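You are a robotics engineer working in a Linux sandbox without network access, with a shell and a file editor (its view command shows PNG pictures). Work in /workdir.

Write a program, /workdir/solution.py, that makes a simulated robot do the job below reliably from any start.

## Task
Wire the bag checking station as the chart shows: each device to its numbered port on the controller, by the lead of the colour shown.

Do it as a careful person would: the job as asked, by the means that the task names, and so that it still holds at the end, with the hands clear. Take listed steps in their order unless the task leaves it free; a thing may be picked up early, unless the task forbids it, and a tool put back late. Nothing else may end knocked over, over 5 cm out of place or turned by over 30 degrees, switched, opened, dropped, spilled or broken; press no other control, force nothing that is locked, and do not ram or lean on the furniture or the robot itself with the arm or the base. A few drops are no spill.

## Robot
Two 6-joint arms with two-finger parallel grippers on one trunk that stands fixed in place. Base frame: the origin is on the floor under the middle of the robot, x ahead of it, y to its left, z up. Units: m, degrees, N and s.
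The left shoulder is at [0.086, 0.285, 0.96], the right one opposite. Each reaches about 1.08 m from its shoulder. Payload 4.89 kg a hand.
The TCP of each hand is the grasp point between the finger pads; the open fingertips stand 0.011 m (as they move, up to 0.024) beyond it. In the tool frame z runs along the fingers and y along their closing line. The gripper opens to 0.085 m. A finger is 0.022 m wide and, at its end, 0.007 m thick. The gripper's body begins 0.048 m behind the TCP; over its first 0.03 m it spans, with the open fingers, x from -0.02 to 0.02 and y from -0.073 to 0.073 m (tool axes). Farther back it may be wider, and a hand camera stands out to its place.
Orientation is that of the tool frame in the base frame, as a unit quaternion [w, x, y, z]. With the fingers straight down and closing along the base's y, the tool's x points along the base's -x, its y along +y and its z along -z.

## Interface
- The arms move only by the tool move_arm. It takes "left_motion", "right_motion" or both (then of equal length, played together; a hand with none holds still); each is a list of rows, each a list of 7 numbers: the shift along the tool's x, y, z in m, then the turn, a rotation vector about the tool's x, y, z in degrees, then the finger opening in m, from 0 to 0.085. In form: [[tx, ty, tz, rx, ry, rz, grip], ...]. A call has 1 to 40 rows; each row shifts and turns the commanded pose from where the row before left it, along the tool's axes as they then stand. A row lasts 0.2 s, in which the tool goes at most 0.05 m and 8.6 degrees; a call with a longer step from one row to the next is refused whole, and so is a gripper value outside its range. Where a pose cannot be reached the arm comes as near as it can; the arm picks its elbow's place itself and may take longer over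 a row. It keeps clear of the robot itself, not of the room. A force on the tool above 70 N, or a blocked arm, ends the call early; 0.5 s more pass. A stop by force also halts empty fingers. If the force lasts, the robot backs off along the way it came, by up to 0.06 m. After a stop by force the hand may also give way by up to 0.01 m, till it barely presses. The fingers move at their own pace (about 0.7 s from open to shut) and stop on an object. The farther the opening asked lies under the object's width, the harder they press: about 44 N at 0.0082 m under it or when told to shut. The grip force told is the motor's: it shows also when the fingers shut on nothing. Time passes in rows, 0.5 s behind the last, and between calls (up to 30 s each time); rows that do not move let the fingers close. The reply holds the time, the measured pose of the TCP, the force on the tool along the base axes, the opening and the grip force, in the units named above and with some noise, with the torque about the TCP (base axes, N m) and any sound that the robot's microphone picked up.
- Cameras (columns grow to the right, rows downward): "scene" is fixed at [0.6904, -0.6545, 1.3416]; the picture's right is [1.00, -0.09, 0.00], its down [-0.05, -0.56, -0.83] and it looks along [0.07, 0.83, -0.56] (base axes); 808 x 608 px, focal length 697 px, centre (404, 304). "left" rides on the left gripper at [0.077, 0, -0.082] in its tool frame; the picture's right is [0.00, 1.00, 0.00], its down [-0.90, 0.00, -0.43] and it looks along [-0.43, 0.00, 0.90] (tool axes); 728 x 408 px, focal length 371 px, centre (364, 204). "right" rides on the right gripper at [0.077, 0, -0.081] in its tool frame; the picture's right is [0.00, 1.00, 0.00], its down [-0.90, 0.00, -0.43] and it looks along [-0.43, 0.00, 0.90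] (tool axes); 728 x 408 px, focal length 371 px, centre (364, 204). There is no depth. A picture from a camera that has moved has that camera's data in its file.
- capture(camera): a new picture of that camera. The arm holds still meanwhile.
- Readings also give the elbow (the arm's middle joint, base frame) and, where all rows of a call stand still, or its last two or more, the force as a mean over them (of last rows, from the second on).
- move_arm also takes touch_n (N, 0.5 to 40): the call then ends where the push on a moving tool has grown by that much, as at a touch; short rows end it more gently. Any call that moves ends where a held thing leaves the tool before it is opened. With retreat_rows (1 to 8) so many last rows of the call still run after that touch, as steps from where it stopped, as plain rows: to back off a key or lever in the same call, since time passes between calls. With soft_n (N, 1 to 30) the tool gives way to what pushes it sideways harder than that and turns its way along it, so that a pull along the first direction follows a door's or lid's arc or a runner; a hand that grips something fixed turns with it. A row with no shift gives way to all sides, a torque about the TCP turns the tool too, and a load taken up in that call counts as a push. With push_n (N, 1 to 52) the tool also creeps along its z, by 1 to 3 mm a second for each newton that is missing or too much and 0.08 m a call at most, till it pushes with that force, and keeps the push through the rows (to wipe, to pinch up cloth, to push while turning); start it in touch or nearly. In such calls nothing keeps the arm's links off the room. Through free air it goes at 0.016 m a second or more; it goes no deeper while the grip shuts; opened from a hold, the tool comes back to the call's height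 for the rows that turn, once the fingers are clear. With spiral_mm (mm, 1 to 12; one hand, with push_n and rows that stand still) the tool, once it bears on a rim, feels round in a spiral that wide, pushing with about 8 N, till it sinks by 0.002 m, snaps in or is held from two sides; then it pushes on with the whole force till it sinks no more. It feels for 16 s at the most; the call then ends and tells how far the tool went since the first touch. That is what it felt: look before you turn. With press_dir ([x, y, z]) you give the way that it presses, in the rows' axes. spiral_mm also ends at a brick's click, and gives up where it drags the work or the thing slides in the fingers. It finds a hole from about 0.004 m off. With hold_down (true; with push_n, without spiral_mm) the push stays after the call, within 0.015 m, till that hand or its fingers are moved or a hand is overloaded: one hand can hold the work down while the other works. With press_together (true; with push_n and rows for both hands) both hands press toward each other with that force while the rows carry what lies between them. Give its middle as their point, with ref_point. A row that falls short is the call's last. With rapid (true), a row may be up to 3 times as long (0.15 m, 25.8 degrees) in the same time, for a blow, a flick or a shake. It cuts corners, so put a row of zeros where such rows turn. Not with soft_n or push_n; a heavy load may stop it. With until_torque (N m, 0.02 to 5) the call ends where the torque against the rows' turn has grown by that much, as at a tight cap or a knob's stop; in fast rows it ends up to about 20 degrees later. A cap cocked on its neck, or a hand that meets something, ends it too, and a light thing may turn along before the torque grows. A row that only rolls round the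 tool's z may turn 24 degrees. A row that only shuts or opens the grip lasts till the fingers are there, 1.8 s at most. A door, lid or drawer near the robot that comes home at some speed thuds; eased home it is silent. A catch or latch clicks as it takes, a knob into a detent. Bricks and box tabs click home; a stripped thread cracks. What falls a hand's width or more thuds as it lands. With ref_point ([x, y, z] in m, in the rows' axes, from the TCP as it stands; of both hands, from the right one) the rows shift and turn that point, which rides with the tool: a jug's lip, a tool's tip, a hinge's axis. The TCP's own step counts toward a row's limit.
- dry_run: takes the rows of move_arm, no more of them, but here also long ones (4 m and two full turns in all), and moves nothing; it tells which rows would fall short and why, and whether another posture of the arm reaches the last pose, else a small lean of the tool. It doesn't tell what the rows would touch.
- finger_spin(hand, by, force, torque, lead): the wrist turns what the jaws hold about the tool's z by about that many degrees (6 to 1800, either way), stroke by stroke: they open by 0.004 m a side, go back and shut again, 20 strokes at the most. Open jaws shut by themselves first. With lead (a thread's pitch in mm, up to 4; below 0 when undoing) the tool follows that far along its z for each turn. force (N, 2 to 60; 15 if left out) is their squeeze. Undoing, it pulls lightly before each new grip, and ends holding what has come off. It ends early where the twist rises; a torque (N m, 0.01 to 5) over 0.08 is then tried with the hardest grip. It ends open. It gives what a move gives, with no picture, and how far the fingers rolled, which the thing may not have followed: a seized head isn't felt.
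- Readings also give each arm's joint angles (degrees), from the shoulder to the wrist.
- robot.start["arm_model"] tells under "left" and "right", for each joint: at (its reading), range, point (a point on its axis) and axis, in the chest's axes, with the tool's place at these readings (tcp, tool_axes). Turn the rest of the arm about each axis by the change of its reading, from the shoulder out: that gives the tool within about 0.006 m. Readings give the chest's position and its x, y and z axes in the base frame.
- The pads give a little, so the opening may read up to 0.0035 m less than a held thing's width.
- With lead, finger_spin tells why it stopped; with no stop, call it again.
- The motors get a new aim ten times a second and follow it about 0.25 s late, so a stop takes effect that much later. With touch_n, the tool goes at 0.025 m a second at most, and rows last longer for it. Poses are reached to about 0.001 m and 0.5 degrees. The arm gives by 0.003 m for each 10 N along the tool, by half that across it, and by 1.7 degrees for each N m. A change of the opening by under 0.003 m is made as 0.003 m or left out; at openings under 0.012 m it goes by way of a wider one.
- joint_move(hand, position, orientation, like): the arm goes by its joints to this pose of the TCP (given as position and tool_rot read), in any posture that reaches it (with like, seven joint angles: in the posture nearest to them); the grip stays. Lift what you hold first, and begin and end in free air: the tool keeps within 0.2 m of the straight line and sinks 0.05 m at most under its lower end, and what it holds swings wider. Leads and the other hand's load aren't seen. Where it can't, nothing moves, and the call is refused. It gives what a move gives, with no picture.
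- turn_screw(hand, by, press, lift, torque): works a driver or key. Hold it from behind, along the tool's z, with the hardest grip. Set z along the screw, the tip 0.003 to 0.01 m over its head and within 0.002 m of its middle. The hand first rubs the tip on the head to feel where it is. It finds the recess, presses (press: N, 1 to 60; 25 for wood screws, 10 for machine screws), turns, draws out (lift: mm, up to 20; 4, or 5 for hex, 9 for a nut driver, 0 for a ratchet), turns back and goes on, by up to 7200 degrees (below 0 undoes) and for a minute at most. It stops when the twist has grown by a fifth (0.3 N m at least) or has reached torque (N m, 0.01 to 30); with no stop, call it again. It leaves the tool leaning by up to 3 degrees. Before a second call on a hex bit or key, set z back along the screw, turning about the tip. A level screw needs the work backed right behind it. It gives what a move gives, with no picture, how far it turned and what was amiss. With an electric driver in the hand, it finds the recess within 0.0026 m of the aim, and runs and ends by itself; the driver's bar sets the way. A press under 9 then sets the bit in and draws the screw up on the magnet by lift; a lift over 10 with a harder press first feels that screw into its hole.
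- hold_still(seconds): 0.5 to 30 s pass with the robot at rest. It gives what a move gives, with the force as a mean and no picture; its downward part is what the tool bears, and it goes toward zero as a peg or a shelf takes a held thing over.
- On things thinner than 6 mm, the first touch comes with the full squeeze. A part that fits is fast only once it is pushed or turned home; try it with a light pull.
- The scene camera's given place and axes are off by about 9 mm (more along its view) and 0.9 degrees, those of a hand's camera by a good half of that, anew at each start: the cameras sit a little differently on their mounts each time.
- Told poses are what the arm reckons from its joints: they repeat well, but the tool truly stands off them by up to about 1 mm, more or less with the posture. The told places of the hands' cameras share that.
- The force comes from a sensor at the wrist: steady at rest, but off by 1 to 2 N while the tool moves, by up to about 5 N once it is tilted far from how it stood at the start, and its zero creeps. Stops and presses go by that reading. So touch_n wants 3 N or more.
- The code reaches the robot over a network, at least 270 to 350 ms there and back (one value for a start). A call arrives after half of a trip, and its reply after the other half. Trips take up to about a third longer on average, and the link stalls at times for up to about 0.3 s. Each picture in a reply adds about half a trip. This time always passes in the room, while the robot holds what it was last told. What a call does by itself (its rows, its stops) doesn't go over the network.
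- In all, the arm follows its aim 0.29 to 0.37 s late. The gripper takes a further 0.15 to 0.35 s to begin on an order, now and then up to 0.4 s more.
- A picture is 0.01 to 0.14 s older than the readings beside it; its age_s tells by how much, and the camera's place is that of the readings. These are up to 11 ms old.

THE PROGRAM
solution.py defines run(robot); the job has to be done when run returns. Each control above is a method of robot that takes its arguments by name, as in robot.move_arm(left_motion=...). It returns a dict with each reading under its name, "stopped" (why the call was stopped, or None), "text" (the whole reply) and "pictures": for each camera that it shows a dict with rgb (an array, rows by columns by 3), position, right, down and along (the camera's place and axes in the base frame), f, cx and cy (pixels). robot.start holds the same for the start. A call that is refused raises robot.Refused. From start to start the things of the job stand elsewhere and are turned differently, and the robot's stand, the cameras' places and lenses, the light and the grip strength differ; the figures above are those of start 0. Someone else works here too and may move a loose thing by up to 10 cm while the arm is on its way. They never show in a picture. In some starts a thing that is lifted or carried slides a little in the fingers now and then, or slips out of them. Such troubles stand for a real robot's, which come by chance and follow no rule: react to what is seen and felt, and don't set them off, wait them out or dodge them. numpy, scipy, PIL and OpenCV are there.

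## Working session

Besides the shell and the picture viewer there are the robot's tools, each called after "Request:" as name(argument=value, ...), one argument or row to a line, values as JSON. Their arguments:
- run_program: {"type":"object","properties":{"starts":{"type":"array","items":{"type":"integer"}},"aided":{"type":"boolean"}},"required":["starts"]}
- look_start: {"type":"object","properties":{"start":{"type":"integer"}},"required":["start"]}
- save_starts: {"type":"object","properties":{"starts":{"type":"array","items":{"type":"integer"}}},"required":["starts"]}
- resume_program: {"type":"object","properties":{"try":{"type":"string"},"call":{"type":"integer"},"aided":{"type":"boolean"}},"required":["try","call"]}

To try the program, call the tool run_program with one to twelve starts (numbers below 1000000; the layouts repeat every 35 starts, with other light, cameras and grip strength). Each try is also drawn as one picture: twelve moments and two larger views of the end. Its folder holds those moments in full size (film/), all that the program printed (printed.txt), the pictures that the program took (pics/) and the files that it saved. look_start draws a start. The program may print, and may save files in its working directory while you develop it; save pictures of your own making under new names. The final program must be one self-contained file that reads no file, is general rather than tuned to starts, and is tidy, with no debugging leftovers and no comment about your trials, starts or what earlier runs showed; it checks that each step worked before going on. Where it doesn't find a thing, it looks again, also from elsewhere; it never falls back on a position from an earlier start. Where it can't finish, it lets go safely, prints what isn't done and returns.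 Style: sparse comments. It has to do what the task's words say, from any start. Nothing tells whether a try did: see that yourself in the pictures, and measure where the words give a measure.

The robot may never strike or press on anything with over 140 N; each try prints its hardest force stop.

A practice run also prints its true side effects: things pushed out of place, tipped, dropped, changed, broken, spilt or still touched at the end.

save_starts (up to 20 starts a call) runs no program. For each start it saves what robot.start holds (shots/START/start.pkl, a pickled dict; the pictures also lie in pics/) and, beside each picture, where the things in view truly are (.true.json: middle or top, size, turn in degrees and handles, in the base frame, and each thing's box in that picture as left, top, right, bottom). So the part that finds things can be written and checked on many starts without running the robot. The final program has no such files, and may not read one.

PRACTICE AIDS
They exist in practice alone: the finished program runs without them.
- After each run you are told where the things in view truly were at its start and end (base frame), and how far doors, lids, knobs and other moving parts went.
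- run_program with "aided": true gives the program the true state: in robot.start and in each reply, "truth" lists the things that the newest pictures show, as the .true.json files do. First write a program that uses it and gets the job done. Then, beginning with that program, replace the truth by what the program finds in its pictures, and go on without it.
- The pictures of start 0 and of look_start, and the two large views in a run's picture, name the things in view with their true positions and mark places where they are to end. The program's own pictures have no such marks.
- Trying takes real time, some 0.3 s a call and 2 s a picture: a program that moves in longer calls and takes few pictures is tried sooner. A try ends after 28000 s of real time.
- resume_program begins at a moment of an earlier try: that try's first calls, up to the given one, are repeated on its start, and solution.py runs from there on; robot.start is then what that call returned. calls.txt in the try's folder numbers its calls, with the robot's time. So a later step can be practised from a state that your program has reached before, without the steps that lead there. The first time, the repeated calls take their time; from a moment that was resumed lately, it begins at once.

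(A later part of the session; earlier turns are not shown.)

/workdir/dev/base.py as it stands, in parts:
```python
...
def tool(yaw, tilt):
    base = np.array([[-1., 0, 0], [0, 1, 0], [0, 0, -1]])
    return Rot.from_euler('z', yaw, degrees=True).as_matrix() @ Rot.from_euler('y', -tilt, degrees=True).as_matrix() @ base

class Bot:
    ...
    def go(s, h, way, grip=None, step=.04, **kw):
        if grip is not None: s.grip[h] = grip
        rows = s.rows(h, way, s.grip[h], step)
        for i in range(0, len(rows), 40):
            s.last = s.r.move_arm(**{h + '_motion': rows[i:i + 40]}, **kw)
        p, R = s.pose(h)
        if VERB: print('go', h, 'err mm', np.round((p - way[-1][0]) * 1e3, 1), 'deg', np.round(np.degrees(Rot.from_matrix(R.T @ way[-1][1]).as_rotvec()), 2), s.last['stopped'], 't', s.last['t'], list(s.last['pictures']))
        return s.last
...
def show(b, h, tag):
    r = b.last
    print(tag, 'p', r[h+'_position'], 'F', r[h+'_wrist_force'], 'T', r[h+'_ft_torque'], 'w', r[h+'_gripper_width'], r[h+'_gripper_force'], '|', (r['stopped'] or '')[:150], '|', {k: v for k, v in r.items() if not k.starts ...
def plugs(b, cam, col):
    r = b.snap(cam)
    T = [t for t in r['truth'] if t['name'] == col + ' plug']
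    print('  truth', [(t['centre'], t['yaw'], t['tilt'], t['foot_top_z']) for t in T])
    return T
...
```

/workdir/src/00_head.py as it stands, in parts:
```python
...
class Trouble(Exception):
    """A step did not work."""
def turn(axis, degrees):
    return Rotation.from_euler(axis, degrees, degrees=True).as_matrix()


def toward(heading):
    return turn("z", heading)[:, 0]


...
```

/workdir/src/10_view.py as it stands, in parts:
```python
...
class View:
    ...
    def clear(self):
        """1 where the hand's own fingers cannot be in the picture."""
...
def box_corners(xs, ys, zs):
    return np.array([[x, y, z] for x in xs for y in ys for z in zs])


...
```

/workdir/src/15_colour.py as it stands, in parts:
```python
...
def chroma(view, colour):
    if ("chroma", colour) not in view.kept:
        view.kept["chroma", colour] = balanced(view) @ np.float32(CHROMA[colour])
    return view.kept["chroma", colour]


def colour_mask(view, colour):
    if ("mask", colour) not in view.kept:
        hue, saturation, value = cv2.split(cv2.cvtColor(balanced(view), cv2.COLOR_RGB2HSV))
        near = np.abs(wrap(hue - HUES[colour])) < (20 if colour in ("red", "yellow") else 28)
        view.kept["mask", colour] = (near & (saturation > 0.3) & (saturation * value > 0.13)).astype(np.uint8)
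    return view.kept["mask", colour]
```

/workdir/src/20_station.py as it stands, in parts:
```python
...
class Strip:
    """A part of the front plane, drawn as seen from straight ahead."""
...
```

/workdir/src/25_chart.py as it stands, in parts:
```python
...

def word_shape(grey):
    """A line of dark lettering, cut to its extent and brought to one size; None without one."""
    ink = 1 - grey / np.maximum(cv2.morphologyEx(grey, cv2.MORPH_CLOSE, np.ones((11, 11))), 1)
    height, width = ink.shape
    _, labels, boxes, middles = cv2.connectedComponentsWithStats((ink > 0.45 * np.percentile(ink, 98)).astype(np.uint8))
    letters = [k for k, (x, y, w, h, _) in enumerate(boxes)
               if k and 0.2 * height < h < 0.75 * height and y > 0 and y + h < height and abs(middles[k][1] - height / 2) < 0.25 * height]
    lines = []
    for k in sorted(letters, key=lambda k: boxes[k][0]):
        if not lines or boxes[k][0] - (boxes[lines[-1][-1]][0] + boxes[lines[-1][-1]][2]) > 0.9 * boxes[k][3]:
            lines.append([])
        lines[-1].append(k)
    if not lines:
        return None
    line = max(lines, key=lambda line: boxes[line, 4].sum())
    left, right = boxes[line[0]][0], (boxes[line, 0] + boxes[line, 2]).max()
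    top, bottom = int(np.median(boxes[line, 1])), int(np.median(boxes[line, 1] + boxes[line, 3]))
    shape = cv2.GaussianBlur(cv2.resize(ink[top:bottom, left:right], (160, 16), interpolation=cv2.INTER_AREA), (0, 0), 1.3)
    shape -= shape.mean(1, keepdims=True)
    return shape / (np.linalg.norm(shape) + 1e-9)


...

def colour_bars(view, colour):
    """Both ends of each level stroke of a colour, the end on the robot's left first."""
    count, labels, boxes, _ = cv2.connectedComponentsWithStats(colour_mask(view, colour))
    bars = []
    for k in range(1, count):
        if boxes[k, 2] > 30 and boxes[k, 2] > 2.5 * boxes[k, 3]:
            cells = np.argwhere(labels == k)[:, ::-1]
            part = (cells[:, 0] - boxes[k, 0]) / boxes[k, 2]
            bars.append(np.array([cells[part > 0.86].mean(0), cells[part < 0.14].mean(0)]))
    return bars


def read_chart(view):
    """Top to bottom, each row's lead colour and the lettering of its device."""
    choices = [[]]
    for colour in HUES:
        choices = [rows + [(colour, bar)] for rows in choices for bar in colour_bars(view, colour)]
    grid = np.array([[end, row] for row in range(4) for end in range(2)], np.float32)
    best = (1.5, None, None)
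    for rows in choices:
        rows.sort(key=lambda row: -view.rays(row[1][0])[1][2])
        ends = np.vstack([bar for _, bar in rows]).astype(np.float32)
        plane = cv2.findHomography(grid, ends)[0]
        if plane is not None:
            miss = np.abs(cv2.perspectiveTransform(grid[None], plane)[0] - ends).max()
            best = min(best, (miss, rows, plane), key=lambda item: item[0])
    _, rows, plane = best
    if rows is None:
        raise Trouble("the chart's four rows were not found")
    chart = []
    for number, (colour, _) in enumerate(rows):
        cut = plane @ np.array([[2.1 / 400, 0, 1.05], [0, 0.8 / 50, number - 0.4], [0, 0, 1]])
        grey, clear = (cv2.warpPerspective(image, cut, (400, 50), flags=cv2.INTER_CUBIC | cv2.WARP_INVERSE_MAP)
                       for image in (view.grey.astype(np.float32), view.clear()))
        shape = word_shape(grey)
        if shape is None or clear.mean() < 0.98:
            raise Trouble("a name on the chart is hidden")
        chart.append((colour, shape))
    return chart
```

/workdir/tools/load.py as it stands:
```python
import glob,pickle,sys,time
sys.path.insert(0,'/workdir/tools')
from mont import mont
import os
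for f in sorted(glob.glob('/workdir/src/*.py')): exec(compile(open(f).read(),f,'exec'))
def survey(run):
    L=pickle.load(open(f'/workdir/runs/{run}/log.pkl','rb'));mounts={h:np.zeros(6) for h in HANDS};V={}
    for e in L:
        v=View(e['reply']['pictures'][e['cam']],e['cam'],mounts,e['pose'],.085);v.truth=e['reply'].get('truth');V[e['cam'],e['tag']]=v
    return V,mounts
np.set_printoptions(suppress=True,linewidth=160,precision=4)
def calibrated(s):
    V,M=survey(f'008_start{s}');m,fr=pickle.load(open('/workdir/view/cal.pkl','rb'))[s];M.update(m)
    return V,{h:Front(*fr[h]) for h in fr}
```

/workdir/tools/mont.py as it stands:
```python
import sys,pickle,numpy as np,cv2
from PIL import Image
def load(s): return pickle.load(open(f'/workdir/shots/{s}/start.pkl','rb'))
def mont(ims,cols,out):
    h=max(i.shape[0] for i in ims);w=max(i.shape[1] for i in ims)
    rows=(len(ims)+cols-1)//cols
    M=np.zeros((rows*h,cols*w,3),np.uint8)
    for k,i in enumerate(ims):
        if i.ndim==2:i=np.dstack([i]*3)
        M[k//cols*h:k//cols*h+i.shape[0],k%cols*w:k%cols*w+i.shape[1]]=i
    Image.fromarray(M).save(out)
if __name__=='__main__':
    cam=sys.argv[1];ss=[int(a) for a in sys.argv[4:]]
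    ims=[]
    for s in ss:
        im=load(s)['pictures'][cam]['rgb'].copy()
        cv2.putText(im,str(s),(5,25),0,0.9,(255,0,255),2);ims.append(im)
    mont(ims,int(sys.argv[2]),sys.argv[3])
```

View /workdir/view/a.png

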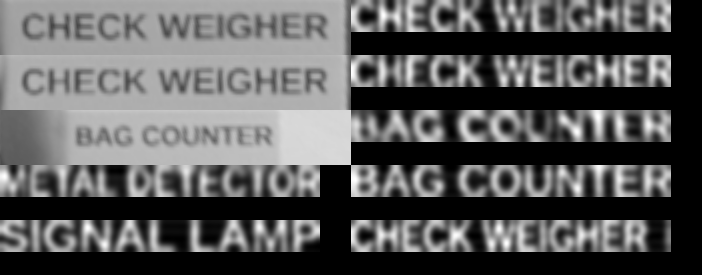

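```bash
cd /workdir; python3 - <<'E'
s=open('src/25_chart.py').read()
a=s.index('def word_shape');b=s.index('def colour_bars')
s=s[:a]+'''def word_shapes(grey):
    """A line of dark lettering cut to its extent and brought to one size, with and without its outer strokes."""
    ink = 1 - grey / np.maximum(cv2.morphologyEx(grey, cv2.MORPH_CLOSE, np.ones((11, 11))), 1)
    height = len(ink)
    _, _, boxes, middles = cv2.connectedComponentsWithStats((ink > 0.45 * np.percentile(ink, 98)).astype(np.uint8))
    letters = [box for box, middle in zip(boxes[1:], middles[1:])
               if 0.2 * height < box[3] < 0.75 * height and abs(middle[1] - height / 2) < 0.25 * height]
    lines = []
    for box in sorted(letters, key=lambda box: box[0]):
        if not lines or box[0] - max(b[0] + b[2] for b in lines[-1]) > 0.9 * box[3]:
            lines.append([])
        lines[-1].append(box)
    line = np.array(max(lines, key=lambda line: sum(box[4] for box in line), default=[]))
    shapes = []
    for part in (line, line[1:], line[:-1], line[1:-1]):
        if len(part):
            top, bottom = int(np.median(part[:, 1])), int(np.median(part[:, 1] + part[:, 3]))
            cut = ink[top:bottom, part[0, 0]:(part[:, 0] + part[:, 2]).max()]
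            if cut.shape[1] > 5 * cut.shape[0] > 0:
                shape = cv2.GaussianBlur(cv2.resize(cut, (160, 16), interpolation=cv2.INTER_AREA), (0, 0), 1.3)
                shape -= shape.mean(1, keepdims=True)
                shapes.append(shape / (np.linalg.norm(shape) + 1e-9))
    return shapes


def likeness(firsts, seconds):
    return max((float((np.roll(a, shift, 1) * b).sum()) for a in firsts for b in seconds for shift in (-2, -1, 0, 1, 2)),
               default=0.0)


def device_label(views, front, port):
    """The lettering over a device's port, from each view that shows most of its place."""
    strip = Strip(front, port.place + 0.019 * UP, 0.07, 0.011, 0.0004)
    return [shape for view in views if strip.draw(view, view.clear()).mean() > 0.7 for shape in word_shapes(strip.draw(view))]


'''+s[b:]
s=s.replace('''        shape = word_shape(grey)
        if shape is None or clear.mean() < 0.98:
            raise Trouble("a name on the chart is hidden")
        chart.append((colour, shape))''','''        chart.append((colour, word_shapes(grey)))''').replace('''        grey, clear = (cv2.warpPerspective(image, cut, (400, 50), flags=cv2.INTER_CUBIC | cv2.WARP_INVERSE_MAP)
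                       for image in (view.grey.astype(np.float32), view.clear()))
''','''        grey = cv2.warpPerspective(view.grey.astype(np.float32), cut, (400, 50), flags=cv2.INTER_CUBIC | cv2.WARP_INVERSE_MAP)
''')
open('src/25_chart.py','w').write(s)
E
cat > src/30_plug.py <<'E'

# ---------------------------------------------------------------- plugs

def ring(x, radius):
    angles = np.arange(16) * np.pi / 8
    return np.c_[np.full(16, x), radius * np.cos(angles), radius * np.sin(angles)]


def rounded_box(half, radius):
    steps = np.vstack([np.eye(3), np.sqrt(0.5) * (1 - np.eye(3))]) * radius
    return np.vstack([(np.array(half) - radius + steps) * signs for signs in box_corners(*[(-1, 1)] * 3)])


class Model:
    """A plug about the middle of its body, x toward its tip."""

    def __init__(self, shape, length, width, height, tip):
        self.length, self.width, self.height, self.tip = length, width, height, tip
        half = length / 2
        self.boot = np.vstack([ring(-half, 0.0036), ring(-half - 0.011, 0.0026), ring(-half - 0.016, 0.0026)])
        if shape == "square":
            self.body = rounded_box((half, width / 2, height / 2), 0.0012)
            self.metal = box_corners((half, half + tip), (-0.006, 0.006), (-0.004, 0.004))
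        else:
            self.body = np.vstack([ring(half, width / 2), ring(-half + 0.001, width / 2), ring(-half, width / 2 - 0.001)])
            self.metal = np.vstack([ring(half, 0.0028), ring(half + tip, 0.002)])


MODELS = {"square": Model("square", 0.027, 0.016, 0.014, 0.012), "round": Model("round", 0.027, 0.014, 0.014, 0.010)}


@dataclass(eq=False)
class Plug:
    """pose holds the body's middle, then heading, pitch (tip up) and roll."""
    colour: str
    shape: str
    pose: np.ndarray
    fit: float = 0.0

    @property
    def model(self):
        return MODELS[self.shape]

    @property
    def place(self):
        return self.pose[:3]

    @property
    def heading(self):
        return self.pose[3]

    def points(self, local, pose=None):
        pose = self.pose if pose is None else pose
        axes = Rotation.from_euler("ZYX", pose[3:] * [1, -1, 1], degrees=True).as_matrix()
        return pose[:3] + np.asarray(local) @ axes.T

    def tip(self):
        return self.points([self.model.length / 2 + self.model.tip, 0, 0])


def sample(image, pixels):
    return map_coordinates(image, [pixels[..., 1], pixels[..., 0]], order=1, mode="constant", output=np.float32)


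def depth_inside(corners, pixels):
    """How far pixels lie inside the convex hull of the corners."""
    hull = cv2.convexHull(corners.astype(np.float32))[:, 0]
    edges = np.roll(hull, -1, 0) - hull
    inward = np.c_[-edges[:, 1], edges[:, 0]] / (np.linalg.norm(edges, axis=1, keepdims=True) + 1e-9)
    return (pixels @ inward.T - (hull * inward).sum(1)).min(1)


def outline(view, plug, count=64):
    """Points of the body on its outline in the view, with the outward ways there."""
    body = plug.model.body
    corners = view.pixels(plug.points(body))
    order = cv2.convexHull(corners.astype(np.float32), returnPoints=False)[:, 0]
    edges = corners[np.roll(order, -1)] - corners[order]
    lengths = np.linalg.norm(edges, axis=1) + 1e-9
    ends = np.cumsum(lengths)
    at = (np.arange(count) + 0.5) / count * ends[-1]
    edge = np.searchsorted(ends, at)
    part = (1 - (ends[edge] - at) / lengths[edge])[:, None]
    local = body[order[edge]] * (1 - part) + body[np.roll(order, -1)[edge]] * part
    outward = np.c_[edges[edge, 1], -edges[edge, 0]] / lengths[edge, None]
    pixels = view.pixels(plug.points(local))
    keep = depth_inside(view.pixels(plug.points(plug.model.boot)), pixels) < -1.5
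    if (view.pose()[0] - plug.place) @ toward(plug.heading) > plug.model.length / 2:
        keep &= depth_inside(view.pixels(plug.points(plug.model.metal)), pixels) < -1.0
    height, width = view.grey.shape
    keep &= np.all((pixels > 3) & (pixels < (width - 4, height - 4)), axis=1)
    return local[keep], pixels[keep], outward[keep]


def colour_edges(view, colour, pixels, outward, reach):
    """How far outward the colour ends at each pixel; NaN where it does not."""
    steps = np.arange(-reach - 3, reach + 3.01, 0.5)
    line = pixels[:, None] + steps[:, None] * outward[:, None]
    level = sample(chroma(view, colour), line)
    inside = sample(colour_mask(view, colour), line)
    fall = -gaussian_filter1d(level, 1.2, axis=1, order=1)
    middle = slice(6, len(steps) - 6)
    ends = (inside[:, :-12] + inside[:, 2:-10] > 1.2) & (level[:, 12:] < 0.45 * level[:, 1:-11])
    best = np.argmax(fall[:, middle] * ends * np.exp(-0.5 * (steps[middle] / reach) ** 2), axis=1)
    rows = np.arange(len(pixels))
    a, b, c = (fall[rows, best + 6 + k] for k in (-1, 0, 1))
    found = steps[best + 6] + 0.5 * np.clip(0.5 * (a - c) / np.minimum(a - 2 * b + c, -1e-9), -1, 1)
    return np.where(ends[rows, best] & (b > 0), found, np.nan)


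def fit_plug(views, plug, slack, reaches=(0.005, 0.003, 0.0015, 0.001), anchor=None):
    """Moves the model till its outline lies on the colour's edge; slack tells how far each figure may be off."""
    anchor = plug.pose.copy() if anchor is None else anchor
    plug, slack = Plug(plug.colour, plug.shape, plug.pose.copy()), np.array(slack, float)
    for reach in reaches:
        marks, total = [], 0
        for view in views:
            scale = view.lens[0, 0] / np.linalg.norm(plug.place - view.pose()[0])
            local, pixels, outward = outline(view, plug)
            total += len(local)
            if len(local):
                shift = colour_edges(view, plug.colour, pixels, outward, max(2.0, round(reach * scale)))
                ok = np.isfinite(shift)
                marks.append((view, local[ok], pixels[ok] + shift[ok, None] * outward[ok], outward[ok], scale))
        if sum(len(mark[1]) for mark in marks) < 12:
            return plug

        def misses(pose):
            return np.concatenate([((view.pixels(plug.points(local, pose)) - edge) * outward).sum(1) / scale
                                   for view, local, edge, outward, scale in marks])

        soft = max(0.0003, reach / 3)
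        plug.pose = least_squares(lambda pose: np.r_[soft * np.arcsinh(misses(pose) / soft) / 0.0008, (pose - anchor) / slack],
                                  plug.pose, x_scale=[0.001] * 3 + [3.0] * 3, max_nfev=6).x
    plug.fit = float(np.exp(-0.5 * (misses(plug.pose) / 0.0008) ** 2).sum() / max(total, 40))
    return plug

E
cat > tools/t_dim.py <<'E'
exec(open('/workdir/tools/load.py').read())
SH={'red':'round','yellow':'round','green':'square','blue':'square'}
def draw(v,plugs):
    im=cv2.resize(v.rgb,None,fx=3,fy=3,interpolation=cv2.INTER_CUBIC)
    for p in plugs:
        for part,c in ((p.model.body,(255,255,255)),(p.model.boot,(0,0,0)),(p.model.metal,(255,0,255))):
            cv2.polylines(im,[cv2.convexHull(((v.pixels(p.points(part))+.5)*3-.5).round().astype(np.int32))],True,c,1)
    return im
if __name__=='__main__':
  ims=[]
  for s in (0,4,6,9):
    V,F=calibrated(s)
    for h,col in (('left','red'),('right','green')):
        T=[t for t in V[h,'leads'].truth if t['name']==col+' plug']
        for t in T[:2]:
            vs=[V[h,k] for k in ('yawR','yawL','top','near','near2')]
            row=[]
            for L in (.025,.026,.027,.028,.029):
                MODELS[SH[col]]=Model(SH[col],L,*((.016,.014,.012) if col=='green' else (.014,.014,.01)))
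                p=Plug(col,SH[col],np.r_[t['centre'],t['yaw']+90,0,0])
                vv=[v for v in vs if sample(v.clear(),v.pixels(p.points([[.02,0,0],[-.02,0,0]]))).min()>.9]
                if not vv: break
                q=fit_plug(vv,p,[.01,.01,.005,20,5,5]);row.append(round(q.fit,3))
                if L==.027:
                    qq=q
                    for v in vv[:2]:
                        c=(v.pixels(q.place)*3).astype(int);im=np.pad(draw(v,[q]),((200,200),(200,200),(0,0)));ims.append(im[c[1]+70:c[1]+330,c[0]+10:c[0]+390])
            if row: print(s,col,len(vv),row,'d',(turn('z',-p.heading)@(qq.place-p.place)*1e3).round(1),(qq.pose[3:]-p.pose[3:]).round(1))
  mont(ims[:16],4,'/workdir/view/a.png')
E
python3 tools/t_dim.py
```

```text
0 red 4 [0.935, 0.948, 0.979, 0.983, 0.943] d [ 1.  -0.9 -0.5] [ 0.1 -0.6  3.3]
0 red 5 [0.933, 0.949, 0.978, 0.981, 0.938] d [ 1.5 -0.4 -0.4] [ 0.  -0.2  0. ]
0 green 5 [0.885, 0.92, 0.937, 0.911, 0.871] d [-1.  0.  1.] [-0.1 -0.3 -1.9]
0 green 5 [0.879, 0.927, 0.959, 0.935, 0.881] d [-1.3 -0.6  1.2] [ 0.1  0.3 -0.5]
4 red 3 [0.938, 0.954, 0.981, 0.984, 0.951] d [ 0.4 -0.9 -0.9] [-0.2  0.9  3.6]
4 red 3 [0.945, 0.959, 0.982, 0.98, 0.944] d [-0.1 -0.4 -1. ] [ 0.3  0.1 -3.5]
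4 green 4 [0.845, 0.883, 0.962, 0.978, 0.898] d [-1.9 -1.7  0.7] [-0.1  0.2 -0.8]
4 green 5 [0.861, 0.878, 0.953, 0.975, 0.894] d [-2.  -1.7  0.8] [-0.8 -0.6  1.5]
6 red 3 [0.931, 0.944, 0.972, 0.98, 0.947] d [ 0.9 -0.3 -0.6] [ 1.5 -0.9 -3.5]
6 red 3 [0.925, 0.932, 0.966, 0.97, 0.935] d [ 0.8 -1.  -0.1] [ 1.3 -1.   2.8]
6 green 5 [0.844, 0.89, 0.948, 0.954, 0.9] d [-3.1 -0.4  1.2] [ 0.1 -0.2  0.2]
6 green 5 [0.855, 0.907, 0.966, 0.972, 0.917] d [-3.9 -0.   1.5] [-0.3 -0.4  3.2]
9 red 3 [0.936, 0.95, 0.973, 0.987, 0.963] d [ 0.8 -0.8 -0. ] [-0.4  0.3  0.3]
9 red 4 [0.935, 0.952, 0.978, 0.983, 0.949] d [ 0.5 -0.7 -0.1] [-1.   0.8 -0.6]
9 green 4 [0.843, 0.88, 0.946, 0.973, 0.908] d [-1.  -0.9 -0.1] [-0.8 -1.4 -1.6]
9 green 5 [0.852, 0.873, 0.951, 0.969, 0.909] d [-1.6 -0.7 -0.1] [-1.  -1.1  1. ]
```

View /workdir/view/a.png

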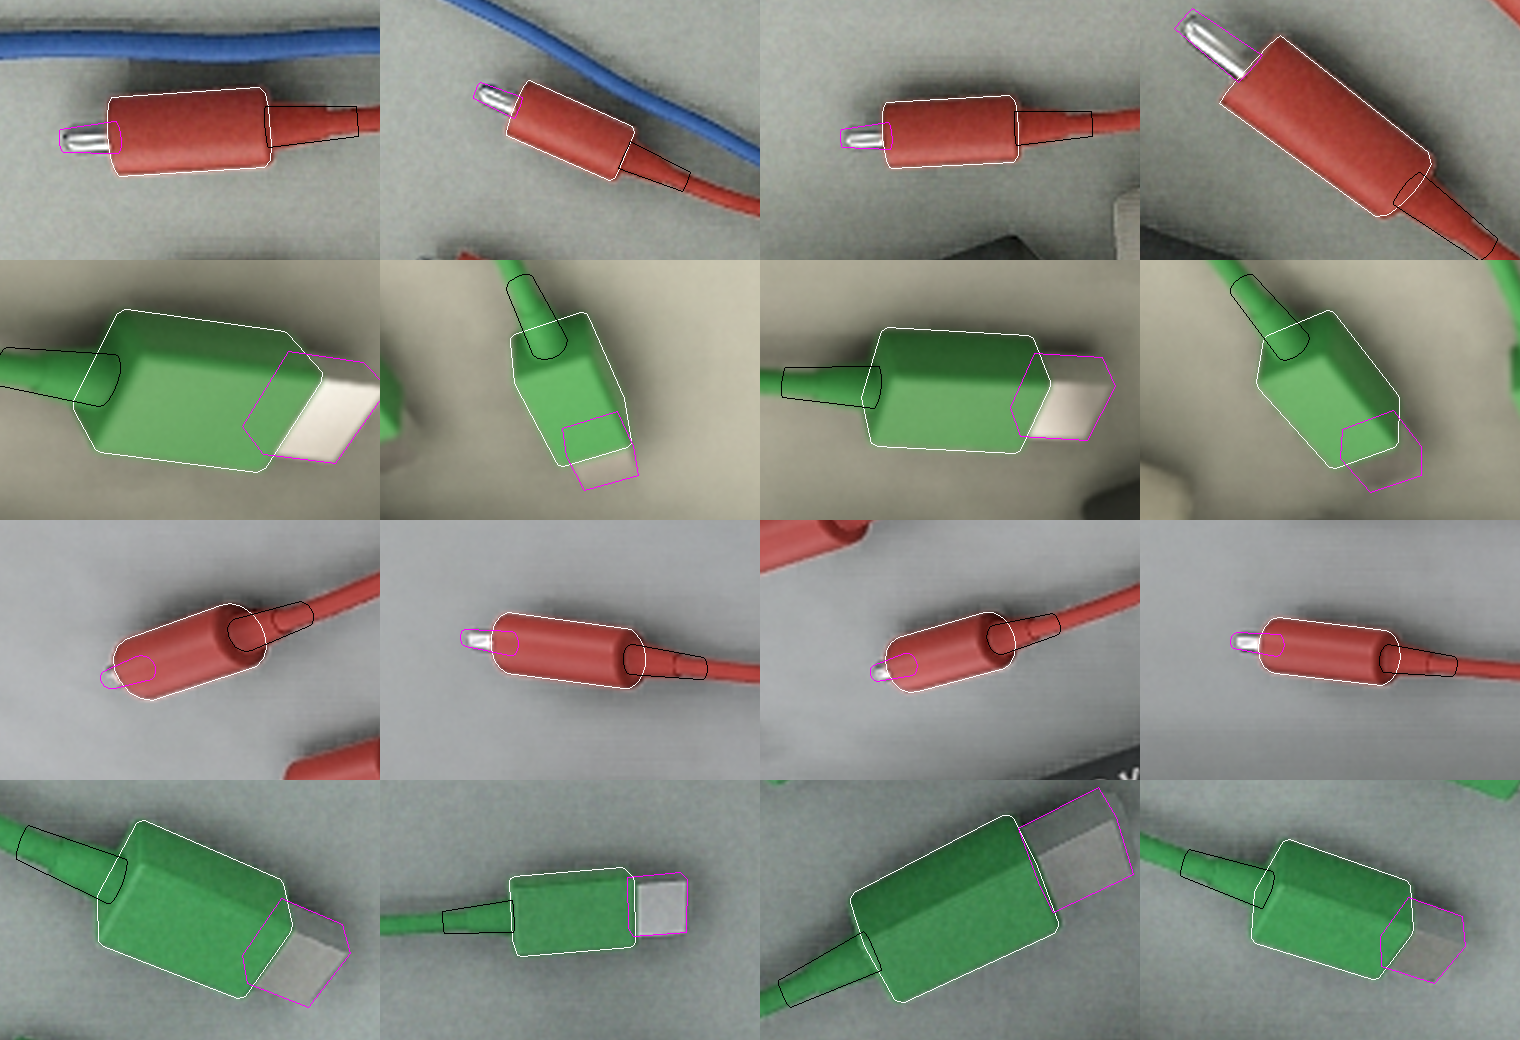

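```bash
cd /workdir; sed -i 's/Model("square", 0.027, 0.016, 0.014, 0.012), "round": Model("round", 0.027, 0.014, 0.014, 0.010)/Model("square", 0.028, 0.016, 0.014, 0.012), "round": Model("round", 0.028, 0.014, 0.014, 0.009)/' src/30_plug.py
cat > dev/e6.py <<'E'
def tipz(w): return np.sqrt(0.0575 ** 2 - (w / 2 - 0.0055) ** 2) - 0.0329
def run(robot):
    b = Bot(robot)
    for h, col, c in (('right', 'green', [.864, -.039]), ('left', 'red', [.866, .174])):
        R = tool(0, 15)
        p = np.array([.8714, c[1], .765]) - R[:, 2] * tipz(0)
        b.go(h, [(p + [-.03, 0, .1], R), (p + [-.03, 0, .02], R), (p, R)], grip=0.); plugs(b, h, col)
        b.go(h, [(p - [0, 0, .02], R)], step=.002, touch_n=4); show(b, h, 'touch'); plugs(b, h, col)
        rows = b.rows(h, [(b.pose(h)[0] + [-.04, 0, 0], R)], 0., .004)
        b.last = robot.move_arm(**{h + '_motion': rows}, push_n=5); show(b, h, 'drag'); plugs(b, h, col)
        b.go(h, [(b.pose(h)[0] + [0, 0, .05], R)]); plugs(b, h, col)
        b.go(h, [([.65, .4 if h == 'left' else -.2, 1.0], R)])
E
cat dev/base.py dev/e6.py > solution.py
```

```text
(no output)
```

Request:
run_program(
  starts=[6],
  aided=true,
)

```text
start 6: the program ran to its end; ended at 30 s after 18 calls; force stops 0; side effects: none; picture: runs/009_start6/film.png
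truly, at the start (base frame, m): blue lead middle [0.776, 0.292, 0.743]; blue plug middle [0.696, 0.18, 0.747], turned 154.0 degrees; blue plug middle [0.739, 0.159, 0.747], turned 154.0 degrees; yellow lead middle [0.598, -0.078, 0.731]; yellow plug middle [0.656, 0.075, 0.747], turned -33.0 degrees; yellow plug middle [0.698, 0.049, 0.747], turned -32.0 degrees; red lead middle [0.86, 0.343, 0.743]; red plug middle [0.827, 0.202, 0.747], turned 144.0 degrees; red plug middle [0.866, 0.174, 0.747], turned 145.0 degrees; green lead middle [0.849, -0.176, 0.743]; green plug middle [0.816, -0.045, 0.747], turned 6.0 degrees; green plug middle [0.864, -0.039, 0.747], turned 6.0 degrees
truly, at the end (base frame, m): blue lead middle [0.776, 0.292, 0.743]; blue plug middle [0.739, 0.159, 0.747], turned 154.0 degrees; yellow lead middle [0.598, -0.078, 0.731]; yellow plug middle [0.656, 0.075, 0.747], turned -33.0 degrees; yellow plug middle [0.698, 0.049, 0.747], turned -32.0 degrees; red lead middle [0.859, 0.341, 0.743]; red plug middle [0.827, 0.202, 0.747], turned 144.0 degrees; red plug middle [0.861, 0.171, 0.747], turned 146.0 degrees; green lead middle [0.846, -0.176, 0.743]; green plug middle [0.811, -0.045, 0.747], turned 9.0 degrees; green plug middle [0.855, -0.039, 0.747], turned 7.0 degrees; new wheel middle [0.905, -0.415, 0.752], turned -90.0 degrees
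  truth [([0.816, -0.045, 0.747], 6.0, 90, [0.74, 0.754]), ([0.864, -0.039, 0.747], 6.0, 90, [0.74, 0.754])]
touch p [0.8653, -0.0394, 0.7807] F [0.3, -0.1, 0.3] T [0.02, 0.06, 0.02] w 0.0 22.2 | stopped in row 7 (right hand): the force on the tool changed by as much as was asked; the commanded pose now lies on the row's line, as far along as t | {'t': 6.0}
  truth [([0.816, -0.045, 0.747], 6.0, 90, [0.74, 0.754]), ([0.864, -0.039, 0.747], 6.0, 90, [0.74, 0.754])]
drag p [0.8267, -0.04, 0.7741] F [-1.8, -1.7, 5.0] T [0.08, 0.01, 0.02] w 0.0 21.2 |  | {'t': 9.6}
  truth [([0.812, -0.045, 0.747], 9.0, 90, [0.74, 0.754]), ([0.852, -0.04, 0.751], 5.0, 90, [0.74, 0.761])]
  truth [([0.811, -0.045, 0.747], 9.0, 90, [0.74, 0.754]), ([0.855, -0.039, 0.747], 7.0, 90, [0.74, 0.754])]
  truth [([0.827, 0.202, 0.747], 144.0, 90, [0.74, 0.754]), ([0.866, 0.174, 0.747], 145.0, 90, [0.74, 0.754])]
touch p [0.8647, 0.1745, 0.7788] F [0.1, -0.3, 1.3] T [0.06, 0.06, 0.04] w 0.0 24.4 | stopped in row 8 (left hand): the force on the tool changed by as much as was asked; the commanded pose now lies on the row's line, as far along as th | {'t': 20.7}
  truth [([0.827, 0.202, 0.747], 144.0, 90, [0.74, 0.754]), ([0.866, 0.174, 0.747], 145.0, 90, [0.74, 0.754])]
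drag p [0.8282, 0.1743, 0.7676] F [0.4, -0.1, 0.3] T [0.05, 0.06, 0.03] w 0.0 24.3 |  | {'t': 24.3}
  truth [([0.827, 0.202, 0.747], 144.0, 90, [0.74, 0.754]), ([0.861, 0.171, 0.747], 146.0, 90, [0.739, 0.754])]
  truth [([0.827, 0.202, 0.747], 144.0, 90, [0.74, 0.754]), ([0.861, 0.171, 0.747], 146.0, 90, [0.739, 0.754])]
```

```bash
cd /workdir; cat > dev/e7.py <<'E'
def tipz(w): return np.sqrt(0.0575 ** 2 - (w / 2 - 0.0055) ** 2) - 0.0329
def run(robot):
    b = Bot(robot)
    for h, col, c, head, w, sh, z in (('right', 'green', [.864, -.039], 6, .05, .0055, .7505), ('left', 'red', [.866, .174], -35, .036, -.001, .7505)):
        R = tool(head, 20); Rz = Rot.from_euler('z', head, degrees=True).as_matrix()
        p = np.array([c[0], c[1], z]) + Rz @ [.002 if col == 'green' else -.004, sh, .001] - R[:, 2] * tipz(w)
        b.go(h, [(p + [-.04, 0, .1], R), (p + [-.04, 0, .02], R), (p + [0, 0, .015], R)], grip=w, touch_n=None) if False else b.go(h, [(p + [-.04, 0, .1], R), (p + [-.04, 0, .02], R)], grip=w)
        b.go(h, [(p + [0, 0, .015], R)], step=.005, touch_n=5); show(b, h, 'over'); plugs(b, h, col)
        b.go(h, [(p - [0, 0, .008], R)], step=.002, touch_n=3); show(b, h, 'touch'); print(p); plugs(b, h, col)
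        b.go(h, [b.pose(h)], grip=w - .018); b.last = robot.hold_still(seconds=.5); show(b, h, 'shut'); plugs(b, h, col)
        q = b.pose(h)[0]
        b.go(h, [(q + [0, 0, .004], R), (q + [-.03, 0, .004], R), (q + [-.03, 0, 0.], R)], step=.01); show(b, h, 'moved'); plugs(b, h, col)
        b.go(h, [b.pose(h)], grip=w)
        b.go(h, [(b.pose(h)[0] + [0, 0, .05], R)]); plugs(b, h, col)
        b.go(h, [([.65, .4 if h == 'left' else -.2, 1.0], R)])
E
cat dev/base.py dev/e7.py > solution.py
```

```text
(no output)
```

Request:
run_program(
  starts=[6],
  aided=true,
)

```text
start 6: the program ran to its end; ended at 44 s after 28 calls; force stops 0; side effects: none; picture: runs/010_start6/film.png
truly, at the start (base frame, m): blue lead middle [0.776, 0.292, 0.743]; blue plug middle [0.696, 0.18, 0.747], turned 154.0 degrees; blue plug middle [0.739, 0.159, 0.747], turned 154.0 degrees; yellow lead middle [0.598, -0.078, 0.731]; yellow plug middle [0.656, 0.075, 0.747], turned -33.0 degrees; yellow plug middle [0.698, 0.049, 0.747], turned -32.0 degrees; red lead middle [0.86, 0.343, 0.743]; red plug middle [0.827, 0.202, 0.747], turned 144.0 degrees; red plug middle [0.866, 0.174, 0.747], turned 145.0 degrees; green lead middle [0.849, -0.176, 0.743]; green plug middle [0.816, -0.045, 0.747], turned 6.0 degrees; green plug middle [0.864, -0.039, 0.747], turned 6.0 degrees
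truly, at the end (base frame, m): blue lead middle [0.776, 0.292, 0.743]; blue plug middle [0.739, 0.159, 0.747], turned 154.0 degrees; yellow lead middle [0.598, -0.078, 0.731]; yellow plug middle [0.656, 0.075, 0.747], turned -33.0 degrees; yellow plug middle [0.698, 0.049, 0.747], turned -32.0 degrees; red lead middle [0.86, 0.343, 0.743]; red plug middle [0.827, 0.202, 0.747], turned 144.0 degrees; red plug middle [0.866, 0.174, 0.747], turned 145.0 degrees; green lead middle [0.849, -0.173, 0.743]; green plug middle [0.816, -0.045, 0.747], turned 6.0 degrees; green plug middle [0.866, -0.032, 0.747], turned 3.0 degrees; new wheel middle [0.905, -0.415, 0.752], turned -90.0 degrees
over p [0.8581, -0.0342, 0.7862] F [0.4, -0.4, -0.4] T [0.05, 0.03, 0.01] w 0.0505 0.0 |  | {'t': 6.0}
  truth [([0.816, -0.045, 0.747], 6.0, 90, [0.74, 0.754]), ([0.864, -0.039, 0.747], 6.0, 90, [0.74, 0.754])]
touch p [0.8592, -0.0346, 0.7712] F [0.5, -0.3, 1.0] T [0.0, 0.08, -0.01] w 0.0505 0.1 | stopped in row 11 (right hand): the force on the tool changed by as much as was asked; the commanded pose now lies on the row's line, as far along as  | {'t': 9.4}
[ 0.85820558 -0.03407872  0.77141445]
  truth [([0.816, -0.045, 0.747], 6.0, 90, [0.74, 0.754]), ([0.864, -0.04, 0.748], 7.0, 95, [0.739, 0.757])]
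shut p [0.8591, -0.0343, 0.7756] F [1.3, -0.1, -0.4] T [0.05, 0.15, 0.01] w 0.0325 0.0 |  | {'t': 14.4}
  truth [([0.816, -0.045, 0.747], 6.0, 90, [0.74, 0.754]), ([0.866, -0.032, 0.747], 3.0, 90, [0.74, 0.754])]
moved p [0.8287, -0.0336, 0.7758] F [0.7, -0.5, 0.0] T [0.09, 0.1, 0.04] w 0.0325 0.0 |  | {'t': 17.0}
  truth [([0.816, -0.045, 0.747], 6.0, 90, [0.74, 0.754]), ([0.866, -0.032, 0.747], 3.0, 90, [0.74, 0.754])]
  truth [([0.816, -0.045, 0.747], 6.0, 90, [0.74, 0.754]), ([0.866, -0.032, 0.747], 3.0, 90, [0.74, 0.754])]
over p [0.8555, 0.1801, 0.7883] F [0.6, -0.4, -0.3] T [0.08, 0.05, 0.01] w 0.0357 0.1 |  | {'t': 28.6}
  truth [([0.827, 0.202, 0.747], 144.0, 90, [0.74, 0.754]), ([0.866, 0.174, 0.747], 145.0, 90, [0.74, 0.754])]
touch p [0.8555, 0.1803, 0.7859] F [0.3, -0.6, 0.4] T [0.12, 0.09, 0.02] w 0.0357 0.1 | stopped in row 4 (left hand): the force on the tool changed by as much as was asked; the commanded pose now lies on the row's line, as far along as th | {'t': 30.7}
[0.85564299 0.18003128 0.77332423]
  truth [([0.827, 0.202, 0.747], 144.0, 90, [0.74, 0.754]), ([0.866, 0.174, 0.747], 145.0, 90, [0.74, 0.754])]
shut p [0.8557, 0.1803, 0.7861] F [0.7, -0.6, 0.1] T [0.11, 0.09, 0.01] w 0.0177 0.2 |  | {'t': 34.1}
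  truth [([0.827, 0.202, 0.747], 144.0, 90, [0.74, 0.754]), ([0.866, 0.174, 0.747], 145.0, 90, [0.74, 0.754])]
moved p [0.825, 0.1799, 0.7852] F [1.2, -0.5, 0.0] T [0.12, 0.14, 0.0] w 0.0177 0.1 |  | {'t': 36.7}
  truth [([0.827, 0.202, 0.747], 144.0, 90, [0.74, 0.754]), ([0.866, 0.174, 0.747], 145.0, 90, [0.74, 0.754])]
  truth [([0.827, 0.202, 0.747], 144.0, 90, [0.74, 0.754]), ([0.866, 0.174, 0.747], 145.0, 90, [0.74, 0.754])]
```

```bash
cd /workdir; ls; ls src dev tools runs | head -100; wc -l src/*.py dev/*.py
```

```text
dev
pics
runs
shots
solution.py
src
start0
tools
view
dev:
base.py
e1.py
e2.py
e3.py
e4.py
e5.py
e6.py
e7.py

runs:
002_start1
004_start0
005_start0
006_start0
007_start0
008_start0
008_start1
008_start10
008_start11
008_start2
008_start3
008_start4
008_start5
008_start6
008_start7
008_start8
008_start9
009_start6
010_start6

src:
00_head.py
10_view.py
15_colour.py
20_station.py
25_chart.py
30_plug.py

tools:
ba0.py
lg.py
load.py
m2.py
mont.py
mp.py
st.py
t_cal.py
t_dim.py
t_port.py
t_strip.py
   39 src/00_head.py
  103 src/10_view.py
   30 src/15_colour.py
  202 src/20_station.py
   75 src/25_chart.py
  137 src/30_plug.py
   57 dev/base.py
   20 dev/e1.py
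   38 dev/e2.py
   23 dev/e3.py
   15 dev/e4.py
    7 dev/e5.py
   12 dev/e6.py
   15 dev/e7.py
  773 total
```

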